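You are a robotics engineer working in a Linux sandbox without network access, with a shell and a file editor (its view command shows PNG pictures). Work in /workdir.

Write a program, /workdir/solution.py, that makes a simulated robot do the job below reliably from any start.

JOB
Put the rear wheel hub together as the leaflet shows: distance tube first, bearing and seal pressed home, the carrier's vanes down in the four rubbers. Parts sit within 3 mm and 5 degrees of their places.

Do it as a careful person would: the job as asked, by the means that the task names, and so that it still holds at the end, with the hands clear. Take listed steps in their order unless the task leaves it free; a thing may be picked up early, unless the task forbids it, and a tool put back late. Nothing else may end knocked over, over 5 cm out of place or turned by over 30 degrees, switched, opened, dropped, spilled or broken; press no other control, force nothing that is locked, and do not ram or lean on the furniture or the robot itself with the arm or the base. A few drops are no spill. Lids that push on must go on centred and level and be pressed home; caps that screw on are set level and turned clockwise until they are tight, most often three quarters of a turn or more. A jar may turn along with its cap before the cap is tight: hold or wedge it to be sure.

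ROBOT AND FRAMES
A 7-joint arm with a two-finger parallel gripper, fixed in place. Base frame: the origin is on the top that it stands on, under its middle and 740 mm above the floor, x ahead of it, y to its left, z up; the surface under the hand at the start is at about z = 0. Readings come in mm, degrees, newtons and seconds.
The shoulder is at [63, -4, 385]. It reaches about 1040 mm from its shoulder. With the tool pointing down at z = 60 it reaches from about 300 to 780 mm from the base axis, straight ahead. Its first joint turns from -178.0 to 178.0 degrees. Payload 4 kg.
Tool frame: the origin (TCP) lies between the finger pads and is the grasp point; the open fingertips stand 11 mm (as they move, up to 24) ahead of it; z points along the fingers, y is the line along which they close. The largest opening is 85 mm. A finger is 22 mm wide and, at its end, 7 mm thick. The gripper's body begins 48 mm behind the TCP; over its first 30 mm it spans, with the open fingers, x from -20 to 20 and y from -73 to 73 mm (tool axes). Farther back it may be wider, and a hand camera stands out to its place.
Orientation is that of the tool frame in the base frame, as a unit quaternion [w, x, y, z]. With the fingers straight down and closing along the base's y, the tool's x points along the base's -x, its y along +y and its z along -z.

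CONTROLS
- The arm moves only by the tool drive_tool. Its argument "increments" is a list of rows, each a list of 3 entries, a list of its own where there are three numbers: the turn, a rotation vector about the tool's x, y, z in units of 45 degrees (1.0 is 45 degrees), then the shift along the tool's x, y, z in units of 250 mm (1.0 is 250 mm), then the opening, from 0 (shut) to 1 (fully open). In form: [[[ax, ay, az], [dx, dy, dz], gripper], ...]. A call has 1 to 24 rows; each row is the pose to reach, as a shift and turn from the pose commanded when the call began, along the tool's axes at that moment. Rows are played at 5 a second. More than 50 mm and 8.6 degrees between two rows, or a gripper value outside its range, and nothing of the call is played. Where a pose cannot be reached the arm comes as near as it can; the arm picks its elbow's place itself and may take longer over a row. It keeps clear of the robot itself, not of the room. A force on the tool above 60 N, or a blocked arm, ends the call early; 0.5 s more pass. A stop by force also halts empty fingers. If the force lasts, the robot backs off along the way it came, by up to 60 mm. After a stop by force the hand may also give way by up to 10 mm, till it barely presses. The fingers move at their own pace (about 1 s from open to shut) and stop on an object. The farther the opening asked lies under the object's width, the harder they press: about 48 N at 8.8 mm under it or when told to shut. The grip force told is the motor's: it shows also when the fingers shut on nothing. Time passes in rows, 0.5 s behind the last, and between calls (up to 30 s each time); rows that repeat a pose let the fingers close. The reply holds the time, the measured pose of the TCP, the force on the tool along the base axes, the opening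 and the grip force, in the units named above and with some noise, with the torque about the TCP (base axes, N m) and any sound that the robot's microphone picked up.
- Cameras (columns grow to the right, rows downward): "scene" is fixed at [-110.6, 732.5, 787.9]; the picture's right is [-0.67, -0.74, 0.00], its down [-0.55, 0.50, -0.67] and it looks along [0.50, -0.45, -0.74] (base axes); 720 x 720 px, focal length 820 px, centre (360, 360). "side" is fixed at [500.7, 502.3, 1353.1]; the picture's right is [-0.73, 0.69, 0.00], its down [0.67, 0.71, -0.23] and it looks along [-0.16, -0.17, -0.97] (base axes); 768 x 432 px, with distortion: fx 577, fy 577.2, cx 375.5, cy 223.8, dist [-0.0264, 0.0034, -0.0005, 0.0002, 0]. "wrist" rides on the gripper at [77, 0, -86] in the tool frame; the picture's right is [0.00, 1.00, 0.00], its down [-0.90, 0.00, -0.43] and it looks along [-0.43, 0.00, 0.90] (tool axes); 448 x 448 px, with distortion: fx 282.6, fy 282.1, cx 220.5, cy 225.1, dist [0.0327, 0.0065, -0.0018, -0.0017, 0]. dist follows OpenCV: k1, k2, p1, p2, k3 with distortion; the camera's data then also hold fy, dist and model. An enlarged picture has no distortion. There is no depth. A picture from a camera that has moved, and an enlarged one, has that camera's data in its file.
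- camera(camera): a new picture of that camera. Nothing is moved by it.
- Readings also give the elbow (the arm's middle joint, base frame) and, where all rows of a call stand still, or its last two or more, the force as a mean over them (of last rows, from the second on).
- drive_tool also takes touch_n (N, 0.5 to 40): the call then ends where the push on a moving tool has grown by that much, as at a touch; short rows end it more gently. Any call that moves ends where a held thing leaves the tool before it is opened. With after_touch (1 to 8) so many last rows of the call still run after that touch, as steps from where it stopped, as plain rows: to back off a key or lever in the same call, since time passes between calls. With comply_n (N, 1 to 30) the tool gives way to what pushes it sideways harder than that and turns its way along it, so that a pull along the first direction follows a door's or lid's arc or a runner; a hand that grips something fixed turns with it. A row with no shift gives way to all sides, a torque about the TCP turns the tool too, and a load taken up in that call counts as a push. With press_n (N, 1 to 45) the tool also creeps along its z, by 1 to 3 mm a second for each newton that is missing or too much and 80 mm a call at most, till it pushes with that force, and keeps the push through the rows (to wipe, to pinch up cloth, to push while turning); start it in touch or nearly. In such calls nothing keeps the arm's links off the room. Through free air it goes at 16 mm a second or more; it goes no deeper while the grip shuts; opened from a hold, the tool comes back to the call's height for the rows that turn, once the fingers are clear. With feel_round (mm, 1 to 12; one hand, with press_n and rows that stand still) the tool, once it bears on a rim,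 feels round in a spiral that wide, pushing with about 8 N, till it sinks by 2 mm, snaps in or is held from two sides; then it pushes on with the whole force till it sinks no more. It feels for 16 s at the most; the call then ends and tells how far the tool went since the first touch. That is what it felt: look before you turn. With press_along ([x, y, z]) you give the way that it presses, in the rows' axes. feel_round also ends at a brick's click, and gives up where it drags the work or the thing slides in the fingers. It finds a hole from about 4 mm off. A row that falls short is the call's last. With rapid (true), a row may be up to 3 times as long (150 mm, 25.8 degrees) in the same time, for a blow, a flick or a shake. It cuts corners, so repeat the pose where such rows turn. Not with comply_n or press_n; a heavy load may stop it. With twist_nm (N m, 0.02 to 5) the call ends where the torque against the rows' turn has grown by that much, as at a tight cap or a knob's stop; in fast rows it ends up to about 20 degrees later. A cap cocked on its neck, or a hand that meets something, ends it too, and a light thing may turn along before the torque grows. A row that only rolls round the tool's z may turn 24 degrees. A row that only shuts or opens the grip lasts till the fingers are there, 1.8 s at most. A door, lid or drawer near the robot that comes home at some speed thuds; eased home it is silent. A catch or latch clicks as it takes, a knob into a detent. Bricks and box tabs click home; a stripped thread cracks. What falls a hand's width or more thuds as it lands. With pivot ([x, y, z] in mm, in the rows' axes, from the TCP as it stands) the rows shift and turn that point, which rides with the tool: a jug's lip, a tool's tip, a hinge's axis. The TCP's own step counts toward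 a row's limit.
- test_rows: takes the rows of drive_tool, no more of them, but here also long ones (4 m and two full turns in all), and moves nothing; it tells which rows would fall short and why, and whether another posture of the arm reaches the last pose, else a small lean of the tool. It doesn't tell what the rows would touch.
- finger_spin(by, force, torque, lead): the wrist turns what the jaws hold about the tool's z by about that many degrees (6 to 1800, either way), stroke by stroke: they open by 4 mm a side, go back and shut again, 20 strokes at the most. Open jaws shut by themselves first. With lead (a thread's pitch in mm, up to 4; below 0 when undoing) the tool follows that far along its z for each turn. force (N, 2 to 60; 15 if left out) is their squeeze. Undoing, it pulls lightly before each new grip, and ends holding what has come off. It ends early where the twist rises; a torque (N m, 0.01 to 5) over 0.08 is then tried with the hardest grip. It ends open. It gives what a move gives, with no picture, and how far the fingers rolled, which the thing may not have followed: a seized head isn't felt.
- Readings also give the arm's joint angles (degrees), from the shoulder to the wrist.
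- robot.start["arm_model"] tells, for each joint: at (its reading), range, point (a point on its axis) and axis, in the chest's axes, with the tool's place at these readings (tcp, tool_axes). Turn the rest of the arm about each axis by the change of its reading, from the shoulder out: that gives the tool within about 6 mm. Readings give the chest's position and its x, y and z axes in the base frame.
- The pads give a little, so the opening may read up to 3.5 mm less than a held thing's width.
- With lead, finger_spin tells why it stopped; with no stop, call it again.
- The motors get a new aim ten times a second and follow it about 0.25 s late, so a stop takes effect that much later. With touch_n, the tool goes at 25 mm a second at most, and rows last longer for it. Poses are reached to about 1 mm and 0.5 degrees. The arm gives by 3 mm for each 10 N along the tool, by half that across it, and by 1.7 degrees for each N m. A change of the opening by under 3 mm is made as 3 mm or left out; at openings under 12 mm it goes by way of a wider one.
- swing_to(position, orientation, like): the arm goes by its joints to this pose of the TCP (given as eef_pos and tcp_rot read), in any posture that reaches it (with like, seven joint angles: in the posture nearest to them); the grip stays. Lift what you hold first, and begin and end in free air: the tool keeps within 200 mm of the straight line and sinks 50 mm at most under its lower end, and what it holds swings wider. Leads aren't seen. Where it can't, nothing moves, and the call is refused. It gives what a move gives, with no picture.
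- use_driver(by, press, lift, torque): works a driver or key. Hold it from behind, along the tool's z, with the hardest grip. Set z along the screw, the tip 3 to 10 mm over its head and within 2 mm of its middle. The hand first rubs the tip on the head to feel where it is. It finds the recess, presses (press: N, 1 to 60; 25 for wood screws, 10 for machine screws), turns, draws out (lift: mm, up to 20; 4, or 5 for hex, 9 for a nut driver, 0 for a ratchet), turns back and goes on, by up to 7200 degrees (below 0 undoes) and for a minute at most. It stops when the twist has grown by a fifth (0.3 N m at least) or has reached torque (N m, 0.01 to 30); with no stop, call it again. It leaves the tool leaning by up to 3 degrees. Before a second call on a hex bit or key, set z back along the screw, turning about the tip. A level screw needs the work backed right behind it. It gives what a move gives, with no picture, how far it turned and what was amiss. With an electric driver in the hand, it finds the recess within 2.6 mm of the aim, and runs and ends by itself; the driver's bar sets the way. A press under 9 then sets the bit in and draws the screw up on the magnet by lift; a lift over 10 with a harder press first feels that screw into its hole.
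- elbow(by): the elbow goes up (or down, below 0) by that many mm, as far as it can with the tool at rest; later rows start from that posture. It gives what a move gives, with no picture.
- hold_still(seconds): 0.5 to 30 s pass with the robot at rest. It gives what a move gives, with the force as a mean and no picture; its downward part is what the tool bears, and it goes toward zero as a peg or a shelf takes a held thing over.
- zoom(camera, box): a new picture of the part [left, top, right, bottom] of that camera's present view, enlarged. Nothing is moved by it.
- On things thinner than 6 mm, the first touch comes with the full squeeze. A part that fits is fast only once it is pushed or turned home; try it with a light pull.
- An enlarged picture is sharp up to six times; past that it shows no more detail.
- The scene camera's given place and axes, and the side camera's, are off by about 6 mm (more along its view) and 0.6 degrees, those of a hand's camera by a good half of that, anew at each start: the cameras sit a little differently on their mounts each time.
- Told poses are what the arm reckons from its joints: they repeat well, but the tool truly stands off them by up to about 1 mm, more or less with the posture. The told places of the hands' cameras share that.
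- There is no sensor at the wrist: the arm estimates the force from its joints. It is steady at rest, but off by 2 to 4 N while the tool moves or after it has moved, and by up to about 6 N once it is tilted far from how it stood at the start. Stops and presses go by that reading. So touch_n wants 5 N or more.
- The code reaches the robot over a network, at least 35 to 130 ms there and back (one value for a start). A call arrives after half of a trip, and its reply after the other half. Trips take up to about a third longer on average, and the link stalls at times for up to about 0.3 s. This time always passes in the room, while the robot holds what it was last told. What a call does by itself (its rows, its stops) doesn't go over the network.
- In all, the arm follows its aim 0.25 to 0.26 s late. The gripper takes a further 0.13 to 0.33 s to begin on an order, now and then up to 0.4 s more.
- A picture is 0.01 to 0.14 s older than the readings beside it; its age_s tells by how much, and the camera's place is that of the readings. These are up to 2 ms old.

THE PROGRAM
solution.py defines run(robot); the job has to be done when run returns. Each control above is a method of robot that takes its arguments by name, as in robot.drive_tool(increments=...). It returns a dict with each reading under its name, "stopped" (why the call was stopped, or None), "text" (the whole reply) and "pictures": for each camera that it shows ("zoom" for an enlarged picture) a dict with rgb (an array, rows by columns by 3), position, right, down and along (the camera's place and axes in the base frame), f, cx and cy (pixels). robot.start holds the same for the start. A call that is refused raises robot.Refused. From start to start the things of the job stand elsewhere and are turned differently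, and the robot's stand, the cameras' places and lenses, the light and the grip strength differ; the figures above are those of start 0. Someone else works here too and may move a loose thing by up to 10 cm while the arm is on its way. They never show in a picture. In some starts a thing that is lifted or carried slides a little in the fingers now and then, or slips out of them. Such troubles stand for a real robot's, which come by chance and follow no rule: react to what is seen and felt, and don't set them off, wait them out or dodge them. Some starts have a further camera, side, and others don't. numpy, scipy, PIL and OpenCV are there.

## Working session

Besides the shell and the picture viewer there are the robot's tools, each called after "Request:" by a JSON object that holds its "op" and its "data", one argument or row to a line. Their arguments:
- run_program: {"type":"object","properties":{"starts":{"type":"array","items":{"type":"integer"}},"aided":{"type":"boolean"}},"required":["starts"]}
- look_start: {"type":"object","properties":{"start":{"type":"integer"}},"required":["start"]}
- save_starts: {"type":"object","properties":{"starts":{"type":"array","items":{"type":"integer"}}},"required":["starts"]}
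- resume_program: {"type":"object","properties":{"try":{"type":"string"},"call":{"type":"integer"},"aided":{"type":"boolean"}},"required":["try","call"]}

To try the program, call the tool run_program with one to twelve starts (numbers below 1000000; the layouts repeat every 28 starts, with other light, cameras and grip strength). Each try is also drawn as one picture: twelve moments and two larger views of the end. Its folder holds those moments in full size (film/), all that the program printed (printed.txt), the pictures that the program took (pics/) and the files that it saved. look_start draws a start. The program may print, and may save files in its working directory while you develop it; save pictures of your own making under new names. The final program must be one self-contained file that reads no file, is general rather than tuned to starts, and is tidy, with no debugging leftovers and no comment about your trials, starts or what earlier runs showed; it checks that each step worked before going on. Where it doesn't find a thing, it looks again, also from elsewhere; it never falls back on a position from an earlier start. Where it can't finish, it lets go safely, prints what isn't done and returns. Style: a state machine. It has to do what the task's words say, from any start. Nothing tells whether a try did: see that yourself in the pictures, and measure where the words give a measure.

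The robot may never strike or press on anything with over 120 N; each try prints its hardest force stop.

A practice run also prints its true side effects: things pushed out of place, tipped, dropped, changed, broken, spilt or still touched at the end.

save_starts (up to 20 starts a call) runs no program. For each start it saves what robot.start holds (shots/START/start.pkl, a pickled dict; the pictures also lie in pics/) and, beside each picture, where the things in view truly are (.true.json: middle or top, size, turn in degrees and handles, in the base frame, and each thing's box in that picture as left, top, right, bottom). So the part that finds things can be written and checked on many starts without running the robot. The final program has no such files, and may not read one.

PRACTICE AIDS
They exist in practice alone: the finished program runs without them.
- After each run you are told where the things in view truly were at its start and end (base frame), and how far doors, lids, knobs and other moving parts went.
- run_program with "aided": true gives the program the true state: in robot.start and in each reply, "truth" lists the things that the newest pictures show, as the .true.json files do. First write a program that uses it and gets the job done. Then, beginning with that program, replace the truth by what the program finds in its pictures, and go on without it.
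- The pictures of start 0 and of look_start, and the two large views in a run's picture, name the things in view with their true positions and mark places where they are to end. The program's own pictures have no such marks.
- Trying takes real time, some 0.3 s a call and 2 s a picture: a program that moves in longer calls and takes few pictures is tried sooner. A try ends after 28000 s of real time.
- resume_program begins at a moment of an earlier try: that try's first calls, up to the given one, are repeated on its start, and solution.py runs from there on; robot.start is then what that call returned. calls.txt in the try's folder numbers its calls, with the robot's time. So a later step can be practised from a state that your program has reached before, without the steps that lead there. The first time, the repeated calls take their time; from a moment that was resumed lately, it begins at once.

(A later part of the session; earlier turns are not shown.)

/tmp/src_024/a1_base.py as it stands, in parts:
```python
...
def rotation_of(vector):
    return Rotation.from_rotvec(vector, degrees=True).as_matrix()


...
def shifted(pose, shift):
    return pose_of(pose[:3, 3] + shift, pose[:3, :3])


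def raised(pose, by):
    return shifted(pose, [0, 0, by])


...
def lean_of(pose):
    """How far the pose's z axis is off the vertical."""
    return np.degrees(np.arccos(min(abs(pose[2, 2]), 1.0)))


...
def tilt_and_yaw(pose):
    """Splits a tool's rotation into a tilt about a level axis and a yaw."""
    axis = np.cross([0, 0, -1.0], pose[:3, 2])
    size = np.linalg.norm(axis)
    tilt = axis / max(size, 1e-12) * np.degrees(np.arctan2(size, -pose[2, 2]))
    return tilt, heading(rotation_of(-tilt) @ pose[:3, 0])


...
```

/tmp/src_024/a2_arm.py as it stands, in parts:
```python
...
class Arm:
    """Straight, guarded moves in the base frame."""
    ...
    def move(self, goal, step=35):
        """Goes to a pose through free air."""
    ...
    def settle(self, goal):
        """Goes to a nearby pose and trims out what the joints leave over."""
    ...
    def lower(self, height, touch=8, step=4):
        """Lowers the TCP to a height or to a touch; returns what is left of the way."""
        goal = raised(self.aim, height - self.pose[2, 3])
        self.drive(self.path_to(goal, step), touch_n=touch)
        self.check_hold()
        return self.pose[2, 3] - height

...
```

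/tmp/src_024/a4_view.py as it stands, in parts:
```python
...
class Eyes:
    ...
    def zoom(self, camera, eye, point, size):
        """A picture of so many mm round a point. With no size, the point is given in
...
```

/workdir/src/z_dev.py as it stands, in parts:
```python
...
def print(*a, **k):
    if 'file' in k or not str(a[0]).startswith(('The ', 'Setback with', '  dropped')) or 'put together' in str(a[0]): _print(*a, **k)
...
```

```bash
cd /workdir && cat src/z_dev.py; cat t/rv.py; cat t/crop.py; cat t/sb.sh; ls runs | tail -15
```

```text
# ================= development only
import pickle, time, traceback
from PIL import Image
np.set_printoptions(suppress=True, linewidth=200, precision=1)
DEV = dict(clock=0, truth=[], n=0, log=open('log.txt', 'w'), views=[], ids={})
def L(*a):
    print('%6.1f' % DEV['clock'], *a, file=DEV['log'], flush=True)
def P(p): return '%s y%.1f l%.1f' % (p[:3, 3], heading(p[:, 0]), lean_of(p))
def _truth(part, pose):
    T = [t for t in DEV['truth'] if t['name'].split()[-1] == part.name.split()[-1]]
    if not T: return ''
    c = apply(pose, [0, 0, -part.height / 2])
    t = min(T, key=lambda t: np.linalg.norm(c - t['centre']))
    return 'err %s yaw %s tilt %s' % (c - t['centre'], t['yaw'], t['tilt'])
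def _save(view, outline, pose, tag):
    im = view.rgb.copy()
    for u in np.int32(np.round(view.project(apply(pose, outline[:, 0])))):
        if 0 <= u[0] < im.shape[1] and 0 <= u[1] < im.shape[0]: im[u[1], u[0]] = (0, 255, 0)
    DEV['n'] += 1
    Image.fromarray(im).save('f%03d_%s.jpg' % (DEV['n'], tag), quality=92)
    DEV['views'].append(dict(n=DEV['n'], tag=tag, pic=DEV['ids'][id(view.rgb)][0], f=view.focal, c=view.centre, eye=view.eye, tool=view.tool, pose=pose, w=DEV.get('w'), truth=DEV['truth']))
    return 'f%03d' % DEV['n']
def _wrap_fit(name):
    f = globals()[name]
    def g(view, part, pose, *a):
        r = f(view, part, pose, *a)
        if name == 'fit_turn':
            L('   turn %.1f s%.2f' % (heading(r[0][:, 0]), r[1]))
        else:
            L('  ', name, part.name, P(r[0]), 'moved', (r[0] - pose)[:3, 3], 's%.2f' % r[1], _truth(part, r[0]),
              _save(view, outline_of(part, view, r[0]), r[0], name[4:] + '_' + part.name.split()[-1]))
        return r
    globals()[name] = g
for _n in ('fit_standing', 'fit_held', 'fit_turn'): _wrap_fit(_n)
def _wrap(cls, name, show):
    f = getattr(cls, name)
    def g(self, *a, **k):
        r = f(self, *a, **k); L('  ', name, show(self, r, *a)); return r
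    g.__name__ = name
    setattr(cls, name, g)
_wrap(Arm, 'lower', lambda s, r, *a: 'left %.1f push %.1f at %s off %s %s' % (r, s.push, s.pose[:3, 3], (s.pose - DEV.get('goal', s.pose))[:2, 3], s.stopped[:30]))
_drive = Arm.drive
def _dr(self, path, **k):
    r = _drive(self, path, **k); DEV.setdefault('trace', []).append('%s>%s' % ((self.aim - path[-1] * 0)[:3, 3], (self.pose - self.aim)[:3, 3])); return r
Arm.drive = _dr
_settle = Arm.settle
def _se(self, goal, *a, **k):
    DEV['trace'] = []; DEV['goal'] = goal; _settle(self, goal, *a, **k); None
Arm.settle = _se
_wrap(Arm, 'settle', lambda s, r, g, *a: 'res %s %s' % ((g - s.pose)[:3, 3], vector_of(g[:3, :3] @ s.pose[:3, :3].T)))
_wrap(Arm, 'press', lambda s, r, *a: '%s z %.1f push %.1f %s %s' % (a, r, s.push, s.heard[:40].strip(), s.stopped[:60]))
_wrap(Arm, 'grip', lambda s, r, *a: '%s w %.1f f %.0f %s' % (a, s.width, s.squeeze, s.stopped[:60]))
_wrap(Arm, 'travel', lambda s, r, *a: '%s q %s' % (P(s.pose), np.round(s.joints).astype(int)))
_wrap(Bench, 'note', lambda s, r, *a: '%s %s' % (a[1], [(k.name.split()[-1][:4], round(float(c), 2), int(p[0, 3]), int(p[1, 3])) for c, k, p in r[:9]]))
_bfit = Bench.fit
def _bf(self, view, part, guess, slack):
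    r = _bfit(self, view, part, guess, slack)
    if not (part is RUBBER or stands(guess)):
        L('   blob', part.name, middle_of(part, r[0]), 'up', r[0][:3, 2], 's%.2f' % r[1], _truth(part, r[0]), _save(view, outline_of(part, view, r[0]), r[0], 'blob_' + part.name.split()[-1]))
    return r
Bench.fit = _bf
def _pockets(s, r, view):
    light = lambda pose, pts: np.median(sample(view.logs.mean(axis=2), view.project(apply(pose, pts))[None]))
    lobe = ring_outline(6, 0, (1, 17))[:, 0]; rim = light(s.hub, ring_outline(59.5, 0)[:, 0])
    return '%s %s' % (r, [(round(float(light(q, lobe) - rim), 2), round(float(light(q, lobe * [1, -1, 1]) - rim), 2)) for q in s.seats(RUBBER)])
_wrap(Bench, 'filled_pockets', _pockets)
_cg = choose_grasp
def choose_grasp(arm, space, part, pose, *a):
    t0 = time.time(); g = _cg(arm, space, part, pose, *a)
    if g:
        pts = apply(g.tool(part, pose), hand_points(g.opening)); c = space.seen_gaps(pts); low = pts[:, 2] < 65
        L('   grasp yaw %.0f pitch %d tipping %d w %.0f aside %.0f direct %d t%.1f' % (g.yaw, g.pitch, g.tipping, g.width, g.aside, g.direct, time.time() - t0), 'gaps %.0f %.0f solid %.0f' % (c[low].min(initial=99), c[~low].min(initial=99), space.solid_gaps(pts).min()))
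    return g
_cp = choose_parking
def choose_parking(arm, space, part, grasp, held, places):
    t0 = time.time(); p = _cp(arm, space, part, grasp, held, places)
    if p is not None:
        tool = p @ inverse(held); pts = apply(tool, hand_points(grasp.opening)); c = space.seen_gaps(pts); low = pts[:, 2] < 65
        L('   parking', middle_of(part, p), 'up', p[:3, 2], 'of', len(places), 'strain %.1f t%.1f' % (arm.strain(tool), time.time() - t0), 'gaps %.0f %.0f solid %.0f' % (c[low].min(initial=99), c[~low].min(initial=99), space.solid_gaps(pts).min()))
    return p
_wb = with_bridge_placed
def with_bridge_placed(view, pose):
    r = _wb(view, pose)
    own, other = (silhouette_of(view, RUBBER_BODIES, e) for e in (pose, pose @ twist([0, 0, -28, 180, 0, 0])))
    B = [cv2.erode(a & (1 - b), np.ones((5, 5))) > 0 for a, b in ((own, other), (other, own))]
    L('   bridge', None if r is None else r[:3, 2], [(int(b.sum()), round(float(np.median(view.logs[b, 0] - view.logs[b, 2])), 2) if b.any() else 0) for b in B], _truth(RUBBER, pose)[-8:]); return r
def _state(name):
    f = getattr(Job, name)
    def g(self):
        L(name.upper(), self.todo[0].name if self.todo else '', 'call', DEV.get('calls'))
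        try: return f(self)
        except self.troubles as e:
            L('!! SETBACK', e); raise
    g.__name__ = name
    setattr(Job, name, g)
for _n, _f in list(vars(Job).items()):
    if callable(_f) and _f.__code__.co_argcount == 1 and _n not in ('run', 'holding', 'open_seats', 'release'): _state(_n)
try: DROPS
except NameError: DROPS = {}
_carry = Job.carry
def carry(self):
    name = self.part.name.split()[-1]; arm = self.arm
    rng = DEV.setdefault('rng', np.random.default_rng(int(abs(self.bench.hub[0, 3]) * 1000)))
    if self.parking is None and DROPS.get(name) and rng.random() < (0.6 if name == 'rubber' and not SCATTER else 1):
        lean = DROPS[name].pop(0)
        arm.rise(rng.uniform(110, 170))
        try: arm.move(arm.aim @ twist([0, 0, 0, *(lean * unit(rng.choice([90., 270.]) + rng.uniform(-25, 25)))]))
        except Setback: pass
        shut = arm.opening; arm.grip(arm.width + 14); arm.grip(shut); L('   DROPPED', name)
        print('  dropped', name); raise Setback('dropped')
    return _carry(self)
Job.carry = carry
try: SCATTER
except NameError: SCATTER = None
if SCATTER:
    MOST_SETBACKS = 4
    _init, _pg, _conf = Job.__init__, Job.plan_grasp, Bench.confirm
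    def init(self, robot):
        _init(self, robot); self.todo = [dict(tube=TUBE, collar=COLLAR, seal=SEAL, rubber=RUBBER, bearing=BEARING)[n] for n, _ in SCATTER] + [CARRIER]
        DEV['leans'] = [l for _, l in SCATTER]; DEV['others'] = []; arm_drop(self)
    def arm_drop(self):
        DROPS.clear(); DEV['others'] = []; DEV['sure'] = True
        if DEV['leans']: DROPS[self.part.name.split()[-1]] = [DEV['leans'].pop(0)]
    def next_part(self):
        self.todo.pop(0); self.setbacks = self.parkings = 0; self.bench.fallen = {}; arm_drop(self)
        return self.find_part if self.part is not CARRIER else self.withdraw
    def plan_grasp(self):
        if not any(DROPS.values()) and stands(self.place):
            L('   UP AGAIN', self.part.name, _truth(self.part, self.place)); return next_part(self)
        if any(DROPS.values()): DEV['others'] = [t for t in DEV['all'].values() if np.linalg.norm(t - self.place[:2, 3]) > 15]
        return _pg(self)
    def confirm(self, part, lead):
        if part is RUBBER and not any(DROPS.values()) and any(np.linalg.norm(t - lead[:2, 3]) < 25 for t in DEV['others']): return None
        return _conf(self, part, lead)
    _gu = Job.give_up
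    def give_up(self):
        L('   GAVE UP', self.part.name); _gu(self); return next_part(self)
    Job.__init__, Job.plan_grasp, Bench.confirm, Job.give_up = init, plan_grasp, confirm, give_up
class Spy:
    def __init__(self, robot): self._r = robot
    def __getattr__(self, name):
        f = getattr(self._r, name)
        if name in ('start', 'Refused'): return f
        def g(**k):
            r = f(**k); DEV['clock'] = r.get('clock', DEV['clock']); DEV['calls'] = DEV.get('calls', 0) + 1; DEV['w'] = r.get('grip_width') or DEV.get('w', 85)
            if name in ('zoom', 'camera'):
                DEV['truth'] = r.get('truth') or []; DEV['pics'] = DEV.get('pics', 0) + 1
                for t in DEV['truth']:
                    if 'rubber' in t['name']: DEV.setdefault('all', {})[tuple(t['centre'][:2])] = np.array(t['centre'][:2])
                for p in r['pictures'].values(): DEV['ids'][id(p['rgb'])] = (DEV['pics'], p['rgb'])
            h = r.get('text', '').partition('heard:')[2].strip()
            if 'short' in r.get('text', ''): L('   ~ SHORT', r['text'][r['text'].find('short') - 80:][:260].replace('\n', ' '), np.round(r['joint angles']).astype(int))
            if h or (r.get('stopped') and 'touch_n' not in k): L('   ~', name, 'heard', h[:50], 'stop', r.get('stopped'), 'w', r.get('grip_width'), r.get('eef_pos'))
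            return r
        return g
_print = print
def print(*a, **k):
    if 'file' in k or not str(a[0]).startswith(('The ', 'Setback with', '  dropped')) or 'put together' in str(a[0]): _print(*a, **k)
def run(robot):
    t0 = time.time()
    try: Job(Spy(robot)).run()
    except Exception: L(traceback.format_exc()); print(traceback.format_exc()[-700:])
    print('clock %.0f calls %d pics %d real %.0f' % (DEV['clock'], DEV['calls'], DEV['pics'], time.time() - t0))
    pickle.dump(DEV['views'], open('views.pkl', 'wb'))
import sys,glob,pickle,time,os; sys.path.insert(0,'/workdir')
exec(compile(''.join(open(f).read() for f in sorted(glob.glob('/workdir/src/a[1-9]*.py'))),'src','exec'))
from mont import mont
from PIL import Image
np.set_printoptions(suppress=True,linewidth=200,precision=2)
PARTS={p.name.split()[-1]:p for p in (HUB,TUBE,BEARING,RUBBER,CARRIER,SEAL,COLLAR)}
def P(p): return '%s y%.1f l%.1f' % (p[:3, 3], heading(p[:, 0]), lean_of(p))
def views(run):
    d=glob.glob('/workdir/runs/'+run+'*')[0]; D=pickle.load(open(d+'/views.pkl','rb')); pics=sorted(glob.glob(d+'/pics/*zoom*.png')); out={}
    for e in D:
        rgb=e['rgb'] if 'rgb' in e else np.array(Image.open(pics[e['pic']-3]).convert('RGB'))
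        v=View(dict(rgb=rgb,f=e['f'],cx=e['c'][0]+.5,cy=e['c'][1]+.5),e['eye'],e['tool']); v.e=e
        if v.tool is not None:
            for box in finger_boxes(e['w'] or 25.3): v.hide(apply(v.tool,box_corners(*box)))
        out[e['n']]=v
    return out
def draw(v,o,pose,im=None,col=(0,255,0),k=1):
    if im is None: im=cv2.resize((255*(v.rgb/255)**.6).astype(np.uint8),None,fx=k,fy=k,interpolation=cv2.INTER_CUBIC)
    for u in np.int32(np.round((v.project(apply(pose,o[:,0]))+.5)*k-.5)):
        if 0<=u[0]<im.shape[1] and 0<=u[1]<im.shape[0]: im[u[1],u[0]]=col
    return im
import sys,glob,json; sys.path.insert(0,'/workdir/t')
from rv import *
def picview(png):
    j=json.load(open(png[:-4]+'.json')); j['rgb']=np.array(Image.open(png).convert('RGB'))
    return View(j,Eyes.told_eye(j)), j
def crops(run,pt,first,size=120,n=8,minscale=0.9):
    out=[]
    for png in sorted(glob.glob('/workdir/runs/'+run+'/pics/*zoom.png')):
        k=int(os.path.basename(png)[:3])
        if k<first: continue
        v,j=picview(png); u=v.project(np.array(pt,float)); s=v.scale_at(np.array(pt,float)); h=int(s*size/2)
        if s>minscale and (u>h*.6).all() and (u<v.rgb.shape[0]-h*.6).all() and apply(inverse(v.eye),np.array(pt,float))[2]>0:
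            im=cv2.getRectSubPix(v.rgb,(2*h,2*h),tuple(map(float,u))); f='/tmp/c_%s_%d.png'%(run[-3:],k)
            Image.fromarray(cv2.resize(im,(300,300),interpolation=cv2.INTER_CUBIC)).save(f); out.append(f)
            if len(out)>=n: break
    return out
if __name__=='__main__':
    print(open(glob.glob('/workdir/runs/020_start4/pics/*zoom.json')[0]).read()[:400])
    a=crops('020_start4',(744,-437,10),56,n=4)+crops('020_start11',(292,-228,15),338,n=4)
    mont('/tmp/m.png',4,300,a) if False else os.system('python3 /workdir/mont.py /tmp/m.png 4 300 '+' '.join(a))
#!/bin/sh
# setbacks and handling of a batch
for f in /workdir/runs/$1*/log.txt; do echo "== $(basename $(dirname $f))"; grep -E "SETBACK|DROPPED|UP AGAIN|GAVE UP|tipping -?90|direct 0|parking|bridge|Traceback|Error" $f | sed 's/  */ /g; s/!! SETBACK/!!/; s/aside [-0-9]* //' | cut -c1-130 | head -${2:-40}; done
025_start58
025_start59
025_start60
026_start61
026_start62
026_start63
026_start64
026_start65
026_start66
026_start67
026_start68
026_start69
026_start84
026_start85
026_start86
```

```bash
cd /workdir && awk '$1>495' runs/026_start85/log.txt | cut -c1-220 | head -90
```

```text
stopped in row 9: the held thing left the too stop stopped in row 9: the held thing left the tool; the commanded pose is now the measured one w 0.0 [409.4, -146.9, 203.8]
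stopped in row 5: the held thing left the too stop stopped in row 5: the held thing left the tool; the commanded pose is now the measured one w 64.5 [613.9, -214.3, 158.5]
 497.4    travel [ 383.4 -262.   299.8] y-39.2 l15.1 q [-47  13  -9 116   3  36  -3]
 497.4    fit_standing hub [ 422.2 -293.7   78. ] y-27.2 l0.0 moved [0.  0.1 0. ] s0.62 err [ 0.2 -0.7  0. ] yaw -27.0 tilt 0 f066
 497.4    turn -27.2 s0.89
 497.4    filled_pockets {1, 2, 3} [(-0.02, 0.05), (-1.67, -1.64), (-1.58, -1.65), (-1.48, -1.48)]
 497.4 FIND_PART rubber call 357
 501.0    travel [ 783.  -211.7  300.2] y-48.2 l15.1 q [-13  62  -1  25  10  81 -36]
 501.0    note wrist [('carr', 0.67, 784, -185)]
 505.5    travel [ 237.7 -109.3  299. ] y-31.8 l19.6 q [-39  11  -8 121   1  68  -2]
 505.5    note wrist []
 509.4    travel [ 659.4 -232.4  299.8] y-21.5 l10.0 q [-26  44  -9  63   7  64  -4]
 509.4    note wrist [('carr', 0.67, 785, -186), ('seal', 0.4, 706, -327), ('coll', 0.26, 612, -371)]
 509.4    note scene [('rubb', 0.78, 579, -61), ('rubb', 0.69, 580, -60), ('rubb', 0.58, 580, -46), ('carr', 0.38, 544, -19)]
 509.4    note wrist [('carr', 0.68, 785, -186)]
 509.4    note scene []
 509.4    note wrist []
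 509.4    note scene [('coll', 0.81, 613, -370), ('seal', 0.71, 709, -325), ('carr', 0.57, 792, -177)]
 509.4    note wrist [('seal', 0.5, 707, -327), ('rubb', 0.28, 766, -236), ('rubb', 0.26, 771, -222), ('rubb', 0.24, 771, -222)]
 509.4    note scene [('coll', 0.82, 613, -370), ('seal', 0.7, 709, -325)]
 509.4    note wrist []
 520.0    travel [678.4 -72.6 299.6] y-6.8 l0.1 q [-12  49 -13  52  10  80  -5]
 520.0    note wrist [('carr', 0.3, 560, -20)]
 522.7    travel [ 595.1 -179.6  300.2] y-18.4 l40.2 q [-19  22  -1 117  21   1 -21]
 522.7    note wrist [('carr', 0.67, 785, -187), ('seal', 0.62, 704, -328)]
 525.3    travel [ 443.1 -310.9  299.5] y-39.1 l10.0 q [-51  25 -17  97  10  49  -9]
 525.3    note wrist [('coll', 0.89, 609, -374)]
 525.3    note scene [('rubb', 0.74, 578, -61), ('rubb', 0.66, 580, -60), ('rubb', 0.57, 579, -46), ('carr', 0.29, 542, -19), ('carr', 0.24, 522, -33)]
 525.3    note scene []
 525.3    note scene [('coll', 0.81, 613, -370), ('seal', 0.71, 709, -325)]
 525.3    note scene [('coll', 0.83, 613, -370), ('seal', 0.71, 709, -325)]
 534.0    travel [ 696.1 -339.9  300. ] y-28.4 l15.1 q [-34  53 -16  47  15  67  -7]
 534.0    note wrist [('tube', 0.76, 619, -373), ('carr', 0.68, 784, -186), ('seal', 0.35, 707, -331)]
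 534.0    note scene [('rubb', 0.8, 579, -61), ('rubb', 0.69, 580, -60), ('rubb', 0.59, 580, -46), ('carr', 0.39, 544, -19)]
 534.0    note wrist [('carr', 0.68, 784, -186), ('seal', 0.45, 707, -328)]
 534.0    note scene []
 534.0    note wrist [('carr', 0.48, 784, -186), ('seal', 0.45, 708, -330)]
 534.0    note scene [('coll', 0.8, 613, -370), ('seal', 0.72, 709, -325), ('carr', 0.59, 792, -177)]
 534.0    note wrist [('tube', 0.64, 620, -373), ('seal', 0.45, 708, -328)]
 534.0    note scene [('coll', 0.82, 613, -370), ('seal', 0.7, 709, -325)]
 534.0    note wrist [('tube', 0.84, 619, -373), ('seal', 0.45, 707, -328)]
 546.8    travel [619.8 -88.2 299.9] y-9.2 l10.1 q [-18  34 -14  82  10  55  -8]
 546.8    note wrist [('seal', 0.62, 706, -326), ('carr', 0.42, 780, -180), ('carr', 0.4, 558, -20), ('coll', 0.39, 614, -356)]
 546.8    note scene [('rubb', 0.77, 579, -61), ('rubb', 0.68, 580, -60), ('rubb', 0.57, 580, -46), ('carr', 0.38, 544, -19)]
 546.8    note wrist [('rubb', 0.24, 802, -121)]
 546.8    note scene []
 546.8    note wrist [('carr', 0.39, 556, -20)]
 546.8    note scene [('coll', 0.81, 613, -370), ('seal', 0.71, 709, -325), ('carr', 0.59, 792, -177)]
 546.8    note wrist [('seal', 0.67, 706, -326), ('rubb', 0.64, 582, -67), ('rubb', 0.6, 582, -67), ('carr', 0.44, 780, -180), ('coll', 0.38, 614, -358), ('rubb', 0.3, 583, -53)]
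 546.8    note scene [('coll', 0.83, 613, -370), ('seal', 0.7, 709, -325)]
 546.8    note wrist [('rubb', 0.66, 581, -68), ('rubb', 0.63, 581, -68), ('rubb', 0.36, 582, -54)]
 557.5    travel [619.4 -91.3 300.3] y-9.3 l40.0 q [-11  22  -2 116  18   1 -18]
 557.5    note wrist [('carr', 0.71, 785, -186)]
 560.3    travel [353.7 -45.2 299.9] y-9.0 l4.6 q [-27  11 -21 117   4  57  -5]
 560.3    note wrist []
 560.3    note scene [('rubb', 0.77, 578, -61), ('rubb', 0.68, 580, -60), ('rubb', 0.57, 580, -46), ('carr', 0.38, 544, -19)]
 560.3    note wrist []
 560.3    note scene []
 560.3    note wrist []
 560.3    note scene [('coll', 0.8, 613, -370), ('seal', 0.72, 709, -325), ('carr', 0.59, 792, -177)]
 560.3    note wrist []
 560.3    note scene [('coll', 0.82, 613, -371), ('seal', 0.71, 709, -325)]
 560.3    note wrist []
 571.6    travel [ 164.9 -277.2  299.6] y-69.3 l5.1 q [-62  10   9 118  -2  58   3]
 571.6    note wrist [('tube', 0.26, -51, -258), ('tube', 0.25, -95, -258), ('tube', 0.25, -6, -258)]
 571.6    note scene [('rubb', 0.77, 579, -61), ('rubb', 0.68, 580, -60), ('rubb', 0.57, 580, -46), ('carr', 0.31, 544, -19)]
 571.6    note wrist []
 571.6    note scene []
 571.6    note wrist []
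 571.6    note scene [('coll', 0.81, 613, -370), ('seal', 0.71, 709, -325), ('carr', 0.59, 792, -177)]
 571.6    note wrist [('tube', 0.26, -96, -258), ('tube', 0.25, -6, -258), ('tube', 0.25, -51, -258), ('tube', 0.25, -13, -181), ('tube', 0.25, -6, -185)]
 571.6    note scene [('coll', 0.82, 613, -370), ('seal', 0.71, 709, -325)]
 571.6    note wrist [('tube', 0.26, -96, -258), ('tube', 0.25, -13, -181), ('tube', 0.25, -7, -258), ('tube', 0.25, -6, -185), ('tube', 0.24, -51, -258)]
 582.0    travel [ 275.4 -518.8  299.6] y-34.1 l10.1 q [-72  34  -1  81  -6  57  40]
 582.0    note wrist []
 582.0    note scene []
 582.0    note wrist [('rubb', 0.28, 539, -498), ('rubb', 0.27, 538, -482), ('rubb', 0.27, 540, -497)]
 582.0    note scene []
 582.0    note wrist []
 582.0    note scene []
 582.0    note wrist []
 582.0    note scene []
 582.0    note wrist []
 592.5    travel [ 432.1 -386.2  300.1] y-46.1 l35.4 q [-43  20   4 117 -11   8  11]
 592.5    note wrist [('coll', 0.88, 608, -374)]
 595.0    travel [ 524.  -552.2  299.4] y-49.9 l15.2 q [-46  52  11  48 -10  66   5]
 595.0    note wrist [('seal', 0.6, 703, -332), ('coll', 0.28, 608, -375)]
 595.0    note scene [('rubb', 0.79, 579, -61), ('rubb', 0.69, 580, -60), ('rubb', 0.58, 580, -46), ('carr', 0.39, 544, -19)]
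 595.0    note wrist [('seal', 0.65, 703, -333)]
 595.0    note scene []
```

View /tmp/m.png

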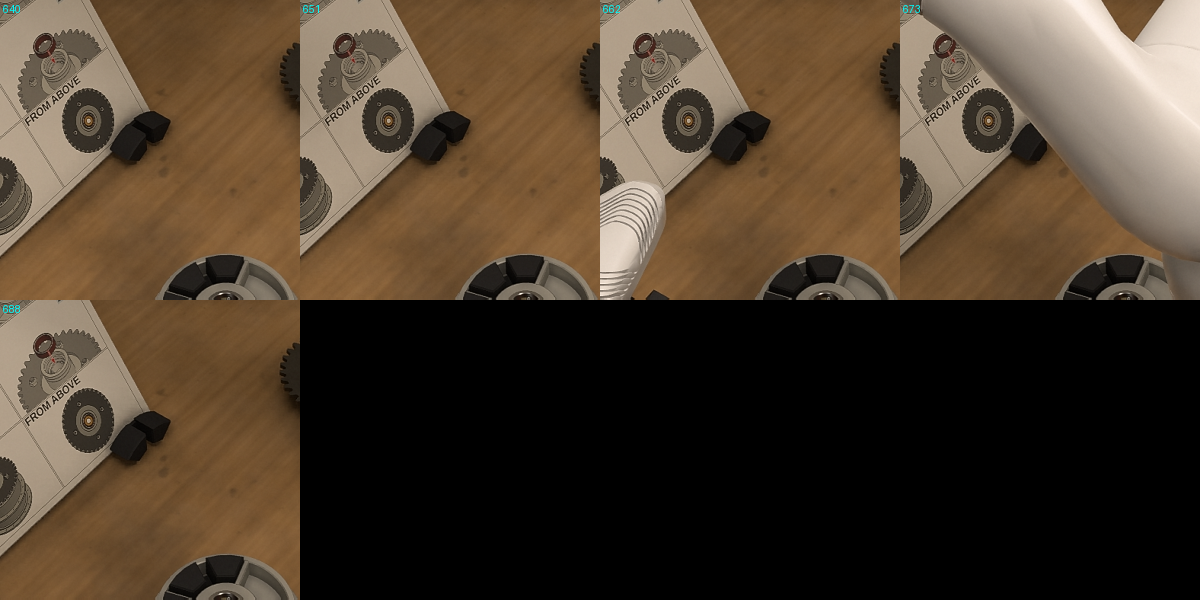

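```bash
cd /workdir && grep -n "FIND_PART collar" runs/026_start66/log.txt | head -1; awk '/FIND_PART collar/{f=1} f' runs/026_start66/log.txt | cut -c1-200 | head -70; echo; for d in runs/02[456]_*; do echo -n "$(basename $d): "; awk '/INSERT collar/{f=1;next} f&&/lower/{printf "%s | ", $0} /LET_GO|SETBACK/{f=0}' $d/log.txt | sed 's/ *[0-9.]* *lower//g; s/at \[[^]]*\]//g; s/stopped in row[^|]*/S/g' | cut -c1-200; echo; done 2>/dev/null | grep -v '^$'
```

```text
420: 628.0 FIND_PART collar call 449
 628.0 FIND_PART collar call 449
 631.2    travel [ 669.2 -422.6  299. ] y-34.8 l15.0 q [-32  56  10  39  -9  71   4]
 631.2    note wrist [('coll', 0.92, 608, -380)]
 631.2    fit_standing collar [ 608.5 -381.3   25. ] y0.0 l0.0 moved [ 0.2 -0.5  0. ] s0.95 err [ 0.5 -0.3 -0.5] yaw 89.0 tilt 0 f078
 631.2 PLAN_GRASP collar call 452
 633.4    travel [ 567.7 -352.5  299.3] y-34.8 l15.1 q [-30  36   9  78  -8  52   6]
 633.4    grasp yaw 330 pitch 0 tipping 0 w 25 aside 0 direct 1 t0.0 gaps 99 72 solid 77
 633.4 APPROACH collar call 454
 637.2    travel [ 608.4 -379.9   93.3] y-30.0 l0.2 q [-32  67   8  50  -8  63   9]
 637.2    fit_standing collar [ 608.1 -381.1   25. ] y0.0 l0.0 moved [-0.4  0.2  0. ] s0.93 err [ 0.1 -0.1 -0.5] yaw 89.0 tilt 0 f079
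 641.3    settle res [-0.2  0.3  0.7] [ 0.2 -0.3  0. ]
 644.1    lower left 0.2 push 1.9 at [ 608.5 -381.5   55.1] off [ 0.4 -0.4] 
 644.1    fit_standing collar [ 608.4 -381.3   25. ] y0.0 l0.0 moved [ 0.3 -0.2  0. ] s0.91 err [ 0.4 -0.3 -0.5] yaw 89.0 tilt 0 f080
 647.2    settle res [-0.   0.3 -0.4] [-0.2  0.1  0. ]
 649.0    lower left -0.2 push 2.1 at [ 608.6 -381.1   38.9] off [0.2 0.2] 
 649.0 TAKE collar call 467
 650.8    grip (0.0,) w 24.8 f 38 
 652.0 CARRY collar call 469
 654.4    fit_held collar [ 608.1 -381.3  190.3] y0.0 l0.1 moved [-0.3  0.6 -0. ] s0.83 err [ 0.2 -0.3 -0.2] yaw 89.0 tilt 0 f081
 654.4 ALIGN collar call 471
 658.0    travel [ 428.  -270.6  183.3] y-34.7 l0.3 q [-31  36   8 102  -7  43   8]
 660.0    settle res [-0.  -0.4  0.1] [-0.1  0.  -0.3]
 660.0    fit_held collar [ 427.7 -270.1  157.2] y-4.7 l0.1 moved [-0.  0.  0.] s0.83 err [-0.3 -0.1 -0.3] yaw 84.0 tilt 0 f082
 660.0    fit_standing hub with its carrier [ 427.9 -270.8  120. ] y-4.9 l0.0 moved [ 0.3 -0.3  0. ] s0.60 err [ -0.1   0.2 -33. ] yaw -95.0 tilt 0 f083
 662.4    settle res [-0.2  0.   0.2] [-0.1 -0.1 -0.3]
 662.4 INSERT collar call 478
 664.1    lower left 13.2 push 1.5 at [ 428.8 -271.5  161.6] off [ 0.3 -0.3] stopped in row 6: the force on
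 665.7    lower left 9.7 push 22.2 at [ 427.4 -270.4  158.1] off [-1.1  0.8] 
 665.7 !! SETBACK it does not go into its seat
 665.7 RECOVER collar call 480
 668.1    grip (0.0,) w 24.8 f 38 
 668.1 CARRY collar call 482
 670.5    fit_held collar [ 422.3 -266.5  190. ] y-3.9 l13.4 moved [-4.6  3.3 -1.3] s0.69 err [-3.3  1.9 -4.2] yaw 82.0 tilt 16 f084
 670.5 ALIGN collar call 485
 673.1    travel [ 435.9 -276.   182.4] y-35.1 l13.6 q [-31  45   9  85  -6  64   6]
 677.1    settle res [-0.4 -0.6  0.4] [-0.1 -0.1  0.1]
 677.1    fit_held collar [ 428.4 -270.2  156.8] y-5.0 l0.1 moved [ 0. -0. -0.] s0.74 err [-3.5  2.8 -2.7] yaw 83.0 tilt 2 f085
 677.1    fit_standing hub with its carrier [ 428.4 -270.9  120. ] y-4.9 l0.0 moved [ 0.5 -0.1  0. ] s0.53 err [  0.4   0.1 -33. ] yaw -95.0 tilt 0 f086
 681.4    settle res [-0.2  0.8 -0.2] [-0.1 -0.1  0.2]
 681.4 INSERT collar call 496
 683.3    lower left 9.1 push 1.3 at [ 436.  -276.4  159.3] off [-0.3  0.1] stopped in row 7: the force on
 684.7    lower left 9.1 push 18.5 at [ 436.4 -276.8  159.3] off [ 0.1 -0.3] 
 684.7 !! SETBACK it does not go into its seat
 684.7 RECOVER collar call 498
 687.1    grip (0.0,) w 24.8 f 38 
 687.1 CARRY collar call 500
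 689.5 PARK collar call 502
 693.5    ~ SHORT as far as the arm can: row 4 (row 4: joint 4 at its end (1 is at the shoulder); short by 18.0 mm and 0.0 degrees) joints allow a turn about the tool's z of: [180.0, -170.0] chest pos
 694.6    ~ SHORT as far as the arm can: row 1 (row 1: joint 4 at its end (1 is at the shoulder); short by 15.0 mm and 1.0 degrees) joints allow a turn about the tool's z of: [180.0, -170.0] chest pos
 695.6    ~ SHORT as far as the arm can: row 1 (row 1: joint 4 at its end (1 is at the shoulder); short by 14.0 mm and 1.0 degrees) joints allow a turn about the tool's z of: [180.0, -170.0] chest pos
 696.7    ~ SHORT as far as the arm can: row 1 (row 1: joint 4 at its end (1 is at the shoulder); short by 12.0 mm and 1.0 degrees) joints allow a turn about the tool's z of: [180.0, -170.0] chest pos
 696.7 !! SETBACK the arm fell short of a pose
 696.7 RECOVER collar call 507
 697.9    grip (0.0,) w 24.8 f 38 
 697.9 CARRY collar call 508
 699.9 PARK collar call 509
 702.9    ~ SHORT as far as the arm can: row 4 (row 4: joint 4 at its end (1 is at the shoulder); short by 18.0 mm and 0.0 degrees) joints allow a turn about the tool's z of: [180.0, -170.0] chest pos
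 704.0    ~ SHORT as far as the arm can: row 1 (row 1: joint 4 at its end (1 is at the shoulder); short by 15.0 mm and 0.0 degrees) joints allow a turn about the tool's z of: [180.0, -170.0] chest pos
 705.1    ~ SHORT as far as the arm can: row 1 (row 1: joint 4 at its end (1 is at the shoulder); short by 13.0 mm and 1.0 degrees) joints allow a turn about the tool's z of: [180.0, -170.0] chest pos
 706.2    ~ SHORT as far as the arm can: row 1 (row 1: joint 4 at its end (1 is at the shoulder); short by 12.0 mm and 1.0 degrees) joints allow a turn about the tool's z of: [180.0, -170.0] chest pos
 706.2 !! SETBACK the arm fell short of a pose
 706.2 RECOVER collar call 514
 707.4    grip (0.0,) w 24.8 f 38 
 707.4 CARRY collar call 515
 709.4 PARK collar call 516
 712.7    ~ SHORT as far as the arm can: row 4 (row 4: joint 4 at its end (1 is at the shoulder); short by 17.0 mm and 0.0 degrees) joints allow a turn about the tool's z of: [180.0, -170.0] chest pos
 713.8    ~ SHORT as far as the arm can: row 1 (row 1: joint 4 at its end (1 is at the shoulder); short by 14.0 mm and 0.0 degrees) joints allow a turn about the tool's z of: [180.0, -170.0] chest pos
 714.9    ~ SHORT as far as the arm can: row 1 (row 1: joint 4 at its end (1 is at the shoulder); short by 13.0 mm and 1.0 degrees) joints allow a turn about the tool's z of: [180.0, -170.0] chest pos
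 716.0    ~ SHORT as far as the arm can: row 1 (row 1: joint 4 at its end (1 is at the shoulder); short by 11.0 mm and 1.0 degrees) joints allow a turn about the tool's z of: [180.0, -170.0] chest pos
 716.0 !! SETBACK the arm fell short of a pose

024_start11:  left 0.7 push 3.9  off [-0.3 -0.1]  | 
024_start29:  left 12.3 push 2.4  off [-0.4  0.2] S| 
024_start30: 
024_start31:  left 0.7 push -0.4  off [-0.2  0.2]  | 
024_start32:  left -0.1 push -0.1  off [-0.1  0. ]  | 
024_start33: 
024_start34:  left 12.1 push 1.4  off [-0.6  0. ] S| 
024_start35: 
024_start36:  left 0.4 push 3.3  off [-0.1  0.3]  | 
024_start37:  left -0.1 push -0.3  off [-0.6  0.2]  | 
024_start4: 
024_start7:  left 0.9 push 3.5  off [-0.3 -0.1]  | 
025_start30:  left 0.7 push 3.7  off [0.2 0.2]  | 
025_start33:  left 0.6 push -1.2  off [0.1 0.2]  | 
025_start38:  left 0.5 push 0.1  off [-0.1  0.6]  | 
025_start39:  left 13.3 push 0.8  off [0.1 0.6] S| 
025_start4:  left 11.6 push 3.8  off [0.2 0.1] S| 
025_start40:  left 0.4 push 2.6  off [0.1 0.5]  | 
025_start41:  left -0.4 push 0.2  off [ 0. -0.]  | 
025_start56:  left 12.5 push 1.2  off [-0.  -0.3] S| 
025_start57:  left 12.5 push 1.5  off [0.1 0.2] S| 
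025_start58:  left 0.4 push 3.5  off [-0.5 -0.3]  | 
025_start59:  left 0.2 push -0.2  off [-0.3  0.4]  | 
025_start60:  left -0.2 push 1.1  off [-0.4 -0.6]  | 
026_start61:  left 12.5 push 2.4  off [-0.4  0.2] S| left 6.9 push 16.8  off [-2.4  2.3]  | 
026_start62:  left 11.3 push 0.6  off [-0.1 -0.1] S| left 2.7 push 8.1  off [-1.2 -0.1]  | 
026_start63:  left 0.8 push 0.5  off [-0.4 -0.1]  | 
026_start64:  left 12.2 push -1.1  off [-0.3  0.4] S| left 0.5 push -1.5  off [-0.1 -0.1]  | 
026_start65:  left 0.6 push 2.1  off [-0.2  0.4]  | 
026_start66:  left 13.2 push 1.5  off [ 0.3 -0.3] S| left 9.7 push 22.2  off [-1.1  0.8]  | left 9.1 push 1.3  off [-0.3  0.1] S| left 9.1 push 18.5  off [ 0.1 -0.3]  | 
026_start67:  left 0.7 push 3.1  off [ 0.  -0.4]  | 
026_start68:  left -0.4 push -0.3  off [-0.2 -0.1]  | 
026_start69:  left -0.4 push 1.7  off [-0.1 -0.1]  | 
026_start84:  left 0.7 push 1.8  off [0.1 0.1]  | 
026_start85: 
026_start86:  left 0.8 push 1.9  off [0.  0.1]  | 
```

```bash
cd /workdir && sed -n '476,483p' runs/026_start66/calls.txt | cut -c1-200; cat > solution.py <<'E'
def run(robot):
    print(robot.start['eef_pos'], robot.start['clock'])
    r = robot.drive_tool(increments=[[[0,0,0],[0,0,0],0]]*6, press_n=12, feel_round=2)
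    print(r['text'])
    print(r['stopped'])
    r = robot.zoom(camera='wrist', box=[120,120,330,330])
    print([(t['name'], t['centre'], t['tilt']) for t in r['truth']])
E
```

```text
476 660.1 s zoom
477 661.4 s drive_tool
478 662.4 s drive_tool
479 664.1 s drive_tool
480 665.7 s drive_tool
481 666.9 s drive_tool
482 668.1 s drive_tool
483 669.5 s drive_tool
```

Request:
{"op": "resume_program", "data": {
  "try": "026_start66",
  "call": 479,
  "aided": true
}}

```text
start 66: the program ran to its end; ended at 677 s after 2 calls; force stops 0; side effects: hub collar is still touched; picture: runs/027_start66/film.png
truly, at the start (base frame, mm): rear wheel hub middle [427.0, -270.0, 39.0], turned 175.0 degrees; long distance tube middle [328.0, -425.0, 28.0], turned -81.0 degrees; sprocket carrier middle [667.0, -178.0, 27.0], turned -67.0 degrees; gold axle collar middle [608.0, -381.0, 13.0], turned 89.0 degrees; black damper rubber middle [266.0, -350.0, 14.0], turned -165.0 degrees; black damper rubber middle [265.0, -270.0, 14.0], turned -95.0 degrees; black damper rubber middle [205.0, -193.0, 14.0], turned -66.0 degrees; black damper rubber middle [194.0, -37.0, 14.0], turned 83.0 degrees; wheel bearing middle [671.0, -355.0, 6.0], turned -54.0 degrees; brown dust seal middle [429.0, -398.0, 5.0], turned 17.0 degrees
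truly, at the end (base frame, mm): rear wheel hub middle [427.0, -270.0, 39.0], turned 175.0 degrees; long distance tube middle [426.0, -271.0, 42.0], turned -48.0 degrees; sprocket carrier middle [428.0, -271.0, 93.0], turned -95.0 degrees; gold axle collar middle [426.0, -270.0, 130.0], turned 83.0 degrees; black damper rubber middle [424.0, -311.0, 72.0], turned -95.0 degrees; black damper rubber middle [467.0, -274.0, 72.0], turned -5.0 degrees; black damper rubber middle [431.0, -230.0, 72.0], turned 85.0 degrees; black damper rubber middle [387.0, -267.0, 72.0], turned 175.0 degrees; wheel bearing middle [427.0, -270.0, 76.0], turned -58.0 degrees; brown dust seal middle [428.0, -271.0, 120.0], turned 57.0 degrees; leaflet middle [469.0, 67.0, 133.0], turned 5.0 degrees
[428.8, -271.7, 161.6] 664.1
clock: 677.1
eef_pos: [425.6, -270.0, 155.9]
tcp_rot: [-0.003, 0.954, -0.3, -0.002]
ft_force: [-0.4, -2.4, 1.3]
mean force: [-2.46, 1.12, 9.01]
wrist_torque: [0.32, -0.22, 0.1]
grip_width: 24.8
grip_force: 37.5
joint angles: [-31.9, 38.7, 7.4, 103.6, -7.9, 38.6, 9.0]
elbow: [280.9, -144.0, 713.1]
joints allow a turn about the tool's z of: [230.0, -230.0]
the tool went since the first touch: [-3.0, 1.5, -5.6]
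chest position: [0.1, -0.2, 384.8]
chest axes: [[1.0, 0.0, 0.0], [0.0, 1.0, 0.0], [0.0, 0.0, 1.0]]
stopped in row 6: it sank and bears again, or is held from two sides; the commanded pose is now the measured one
stopped in row 6: it sank and bears again, or is held from two sides; the commanded pose is now the measured one
[('rear wheel hub', [427.0, -270.0, 39.0], 0), ('long distance tube', [426.0, -271.0, 42.0], 0), ('sprocket carrier', [428.0, -271.0, 93.0], 0), ('gold axle collar', [426.0, -270.0, 130.0], 12), ('black damper rubber', [424.0, -311.0, 72.0], 0), ('black damper rubber', [467.0, -274.0, 72.0], 0), ('black damper rubber', [431.0, -230.0, 72.0], 0), ('black damper rubber', [387.0, -267.0, 72.0], 0), ('wheel bearing', [427.0, -270.0, 76.0], 0), ('brown dust seal', [428.0, -271.0, 120.0], 0), ('leaflet', [469.0, 67.0, 133.0], 0)]
```

```bash
cd /workdir && for r in 024_start29 024_start34 025_start39 025_start4 025_start57 025_start56 026_start61 026_start62; do echo "== $r"; awk '/ALIGN collar/{f=1} f' runs/$r/log.txt | grep -E "fit_held|fit_standing|lower|press|SETBACK" | sed 's/  */ /g' | cut -c1-170 | head -11; done
```

```text
== 024_start29
 656.3 fit_held collar [ 421.5 -292.7 156.3] y-12.2 l0.2 moved [ 0. -0. -0.] s0.81 err [-0.5 -0.7 -0.2] yaw -157.0 tilt 0 f077
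 656.3 fit_standing hub with its carrier [ 422.2 -293.5 120. ] y-27.2 l0.0 moved [ 0.7 -0.9 0. ] s0.57 err [ 0.2 -0.5 -33. ] yaw -27.0 tilt 0 f078
 659.5 lower left 12.3 push 2.4 at [ 422. -293.3 160.6] off [-0.4 0.2] stopped in row 5: the force on
 667.7 lower left 16.1 push -0.1 at [ 422.8 -293.5 170.5] off [0.6 0. ] stopped in row 9: the force on
 670.4 press (15,) z 169.5 push 13.5 
 671.5 press (30,) z 158.8 push 4.1 stopped in row 3: the force on the tool passed its limit at 
 677.5 fit_standing hub with its carrier [ 421.7 -292.9 120. ] y-27.2 l0.0 moved [-0.5 0.6 0. ] s0.72 err [ -0.3 0.1 -33. ] yaw -27.0 tilt 0 f079
 677.5 fit_standing collar [ 421.8 -292.5 135.3] y-27.2 l0.0 moved [0. 0.5 0. ] s0.92 err [-0.2 0.5 -0.2] yaw -151.0 tilt 0 f080
== 024_start34
 651.5 fit_held collar [453.1 167. 157.9] y49.4 l0.3 moved [ 0. 0. -0.] s0.81 err [ 1.1 -0. 0.4] yaw 144.0 tilt 0 f081
 651.5 fit_standing hub with its carrier [453.9 167.2 120. ] y34.3 l0.0 moved [ 0.7 -0.2 0. ] s0.59 err [ 0.9 0.2 -33. ] yaw -56.0 tilt 0 f082
 657.7 lower left 12.1 push 1.4 at [453.7 167.5 160.4] off [-0.6 0. ] stopped in row 5: the force on
 666.4 lower left 4.5 push 4.0 at [453.9 167.3 158.9] off [-0. 0.1] stopped in row 11: the force o
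 669.0 press (15,) z 158.9 push 16.1 
 674.6 fit_standing hub with its carrier [453.1 167.4 120. ] y34.3 l0.0 moved [-0.8 0.2 0. ] s0.77 err [ 0.1 0.4 -33. ] yaw -56.0 tilt 0 f083
 674.6 fit_standing collar [453.4 167.6 135.3] y34.3 l0.0 moved [0.2 0.1 0. ] s0.95 err [ 0.4 0.6 -0.2] yaw 144.0 tilt 0 f084
== 025_start39
 787.6 fit_held collar [419.5 180.8 157.2] y25.4 l0.2 moved [-0. -0.1 -0. ] s0.78 err [ 0.5 -0.1 -0.3] yaw -56.0 tilt 0 f114
 787.6 fit_standing hub with its carrier [420.2 180.7 120. ] y-34.5 l0.0 moved [ 0.3 -0.1 0. ] s0.58 err [ 1.2 -0.3 -33. ] yaw 145.0 tilt 0 f115
 793.8 lower left 13.3 push 0.8 at [420.4 181.5 162.4] off [0.1 0.6] stopped in row 5: the force on
 801.6 lower left 16.3 push -0.3 at [419.9 180.7 170.7] off [-0.3 -0. ] stopped in row 8: the force on
 804.2 press (15,) z 159.4 push 16.4 
 808.8 fit_standing hub with its carrier [420.1 180.9 120. ] y-34.5 l0.0 moved [-0.1 0.2 0. ] s0.73 err [ 1.1 -0.1 -33. ] yaw 145.0 tilt 0 f116
 808.8 fit_standing collar [419.9 180.5 135.3] y-34.5 l0.0 moved [-0.2 -0.4 0. ] s0.95 err [ 0.9 0.5 -0.2] yaw -57.0 tilt 0 f117
== 025_start4
 634.1 fit_held collar [ 426.6 -269.1 156.7] y53.6 l0.1 moved [-0.1 -0.1 0. ] s0.79 err [-0.5 -0.1 -0.8] yaw 49.0 tilt 0 f078
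 634.1 fit_standing hub with its carrier [ 427.2 -269.9 120. ] y8.5 l0.0 moved [ 0.9 -0.9 0. ] s0.56 err [ 1.2 0.1 -33. ] yaw -82.0 tilt 0 f079
 640.3 lower left 11.6 push 3.8 at [ 431.2 -272.5 162.2] off [0.2 0.1] stopped in row 6: the force on
 648.7 lower left 15.2 push 2.6 at [ 427.1 -269.5 169.6] off [-0.1 0.4] stopped in row 8: the force on
 651.3 press (15,) z 158.2 push 14.8 
 656.0 fit_standing hub with its carrier [ 426.6 -268.9 120. ] y8.5 l0.0 moved [-0.7 1. 0. ] s0.81 err [ 0.6 1.1 -33. ] yaw -82.0 tilt 0 f080
 656.0 fit_standing collar [ 427. -269.2 135.3] y8.5 l0.0 moved [ 0.4 -0.3 0. ] s0.96 err [-0. 0.8 -0.2] yaw 44.0 tilt 0 f081
== 025_start57
 706.1 fit_held collar [ 421.9 -293.4 156.9] y-12.7 l0.2 moved [-0.1 0.2 -0. ] s0.80 err [-0. -0.4 -0.6] yaw -156.0 tilt 0 f093
 706.1 fit_standing hub with its carrier [ 422.8 -293.8 120. ] y-27.4 l0.0 moved [ 0.7 -0.2 0. ] s0.60 err [ 0.8 0.2 -33. ] yaw -27.0 tilt 0 f094
 711.1 lower left 12.5 push 1.5 at [ 422.7 -293.4 160.8] off [0.1 0.2] stopped in row 6: the force on
 721.6 lower left 4.5 push 1.6 at [ 423.2 -294. 158.9] off [ 0.4 -0.2] stopped in row 11: the force o
 724.1 press (15,) z 158.8 push 15.5 
 728.8 fit_standing hub with its carrier [ 422.3 -293.6 120. ] y-27.4 l0.0 moved [-0.5 0.3 0. ] s0.80 err [ 0.3 0.4 -33. ] yaw -27.0 tilt 0 f095
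 728.8 fit_standing collar [ 422.6 -293.6 135.3] y-27.4 l0.0 moved [ 0.3 -0.1 0. ] s0.95 err [ 0.6 0.4 -0.2] yaw -151.0 tilt 0 f096
== 025_start56
 875.6 fit_held collar [298.8 231.3 160.5] y23.4 l0.5 moved [ 0. 0.1 -0. ] s0.78 err [0.7 0.2 0. ] yaw -27.0 tilt 1 f109
 875.6 fit_standing hub with its carrier [299.7 232. 120. ] y-6.3 l0.0 moved [0.7 0.4 0. ] s0.66 err [ 0.7 0. -33. ] yaw -6.0 tilt 0 f110
 878.9 lower left 12.5 push 1.2 at [299.9 232.1 160.8] off [-0. -0.3] stopped in row 6: the force on
 886.8 lower left 16.7 push 1.3 at [300.3 232.2 171.1] off [0.6 0.2] stopped in row 7: the force on
 889.4 press (15,) z 170.8 push 15.7 
 892.0 press (30,) z 169.9 push 29.3 
 893.4 !! SETBACK it stands 11.0 mm proud
 901.2 fit_standing hub with its carrier [299.1 231.9 120. ] y-6.3 l0.0 moved [-0.6 -0.1 0. ] s0.78 err [ 0.1 -0.1 -33. ] yaw -6.0 tilt 0 f111
 901.2 fit_standing collar [300. 232.9 135.3] y-6.3 l0.0 moved [0.8 0.9 0. ] s0.42 err [ 3. 1.9 -8.2] yaw -31.0 tilt 17 f112
 964.4 fit_standing hub with its carrier [298.9 231.9 120. ] y-6.3 l0.0 moved [-0.2 -0.1 0. ] s0.79 err [ -0.1 -0.1 -33. ] yaw -6.0 tilt 0 f113
 964.4 fit_standing collar [299.8 232.8 135.3] y-6.3 l0.0 moved [0.8 0.9 0. ] s0.41 err [ 2.8 1.8 -8.2] yaw -31.0 tilt 17 f114
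== 026_start61
 606.1 fit_held collar [ 416.7 -251.8 157.3] y24.9 l0.5 moved [ 0.1 -0. 0. ] s0.80 err [ 0.7 0.1 -0.2] yaw -17.0 tilt 0 f082
 606.1 fit_standing hub with its carrier [ 417.1 -251.7 120. ] y9.7 l0.0 moved [ 0.6 -0. 0. ] s0.60 err [ 1.1 0.3 -33. ] yaw 99.0 tilt 0 f083
 611.0 lower left 12.5 push 2.4 at [ 417.1 -251.8 161.6] off [-0.4 0.2] stopped in row 5: the force on
 612.5 lower left 6.9 push 16.8 at [ 415.1 -249.7 156. ] off [-2.4 2.3] 
 625.2 lower left 15.1 push 2.1 at [ 417. -251.4 169.5] off [-0.1 0.3] stopped in row 8: the force on
 627.7 press (15,) z 158.5 push 16.2 
 632.2 fit_standing hub with its carrier [ 417.4 -252.3 120. ] y9.7 l0.0 moved [ 0.3 -0.6 0. ] s0.83 err [ 0.4 -0.3 -33. ] yaw 99.0 tilt 0 f084
 632.2 fit_standing collar [ 417.7 -252.2 135.3] y9.7 l0.0 moved [0.3 0.1 0. ] s0.96 err [ 0.7 -0.2 -0.2] yaw -21.0 tilt 0 f085
== 026_start62
 616.0 fit_held collar [453.1 168.6 157.3] y50.1 l0.2 moved [ 0.1 -0. -0. ] s0.81 err [ 0. 0.7 -0.2] yaw 147.0 tilt 0 f078
 616.0 fit_standing hub with its carrier [453.8 168.2 120. ] y34.9 l0.0 moved [0.1 0.2 0. ] s0.61 err [ -0.2 0.2 -33. ] yaw -56.0 tilt 0 f079
 620.9 lower left 11.3 push 0.6 at [454.2 168.2 160.4] off [-0.1 -0.1] stopped in row 6: the force on
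 622.2 lower left 2.7 push 8.1 at [453.1 168.2 151.8] off [-1.2 -0.1] 
 630.8 lower left 4.8 push 1.5 at [453.9 168.8 159.2] off [0.1 0.6] stopped in row 11: the force o
 633.4 press (15,) z 159.1 push 14.1 
 638.9 fit_standing hub with its carrier [453.8 168.1 120. ] y34.9 l0.0 moved [ 0. -0.1 0. ] s0.82 err [ -0.2 0.1 -33. ] yaw -56.0 tilt 0 f080
 638.9 fit_standing collar [453.9 168.2 135.3] y34.9 l0.0 moved [0.1 0.1 0. ] s0.96 err [-0.1 0.2 -0.2] yaw 148.0 tilt 0 f081
```

```bash
cd /workdir && for s in 61 62 63 64 65 66 67; do grep "INSERT collar" runs/026_start$s/log.txt | head -1; done; cat src/a1_base.py src/a2_arm.py > solution.py; cat >> solution.py <<'E'

def run(robot):
    arm = Arm(robot); arm.opening = 0
    start = arm.pose
    yaw = tilt_and_yaw(start)[1]; R = rotation_of([0, 0, yaw])
    print('yaw', yaw, 'lean', lean_of(start))
    base = raised(start, -6)
    pts = sorted([(x, y) for x in np.arange(-1.2, 1.21, 0.6) for y in np.arange(-1.2, 1.21, 0.6) if np.hypot(x, y) < 1.4], key=lambda p: np.hypot(*p))
    for dx, dy in pts:
        arm.settle(shifted(base, R @ [dx, dy, 0]))
        a = R.T @ (arm.pose - start)[:3, 3]
        left = arm.lower(start[2, 3] - 16, touch=6, step=1.5)
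        b = R.T @ (arm.pose - start)[:3, 3]
        print('%4.1f %4.1f | at %4.1f %4.1f > %4.1f %4.1f left %.1f %s' % (dx, dy, a[0], a[1], b[0], b[1], left, 'STOP' if arm.stopped else ''))
        arm.move(raised(arm.aim, base[2, 3] - arm.aim[2, 3]), 4)
    r = robot.zoom(camera='wrist', box=[120,120,330,330])
    print([(t['name'], t['centre'], t['tilt']) for t in r['truth'] if 'collar' in t['name']])
E
```

```text
 609.3 INSERT collar call 453
 619.1 INSERT collar call 461
 574.0 INSERT collar call 435
 855.2 INSERT collar call 619
 636.3 INSERT collar call 454
 662.4 INSERT collar call 478
 666.1 INSERT collar call 471
```

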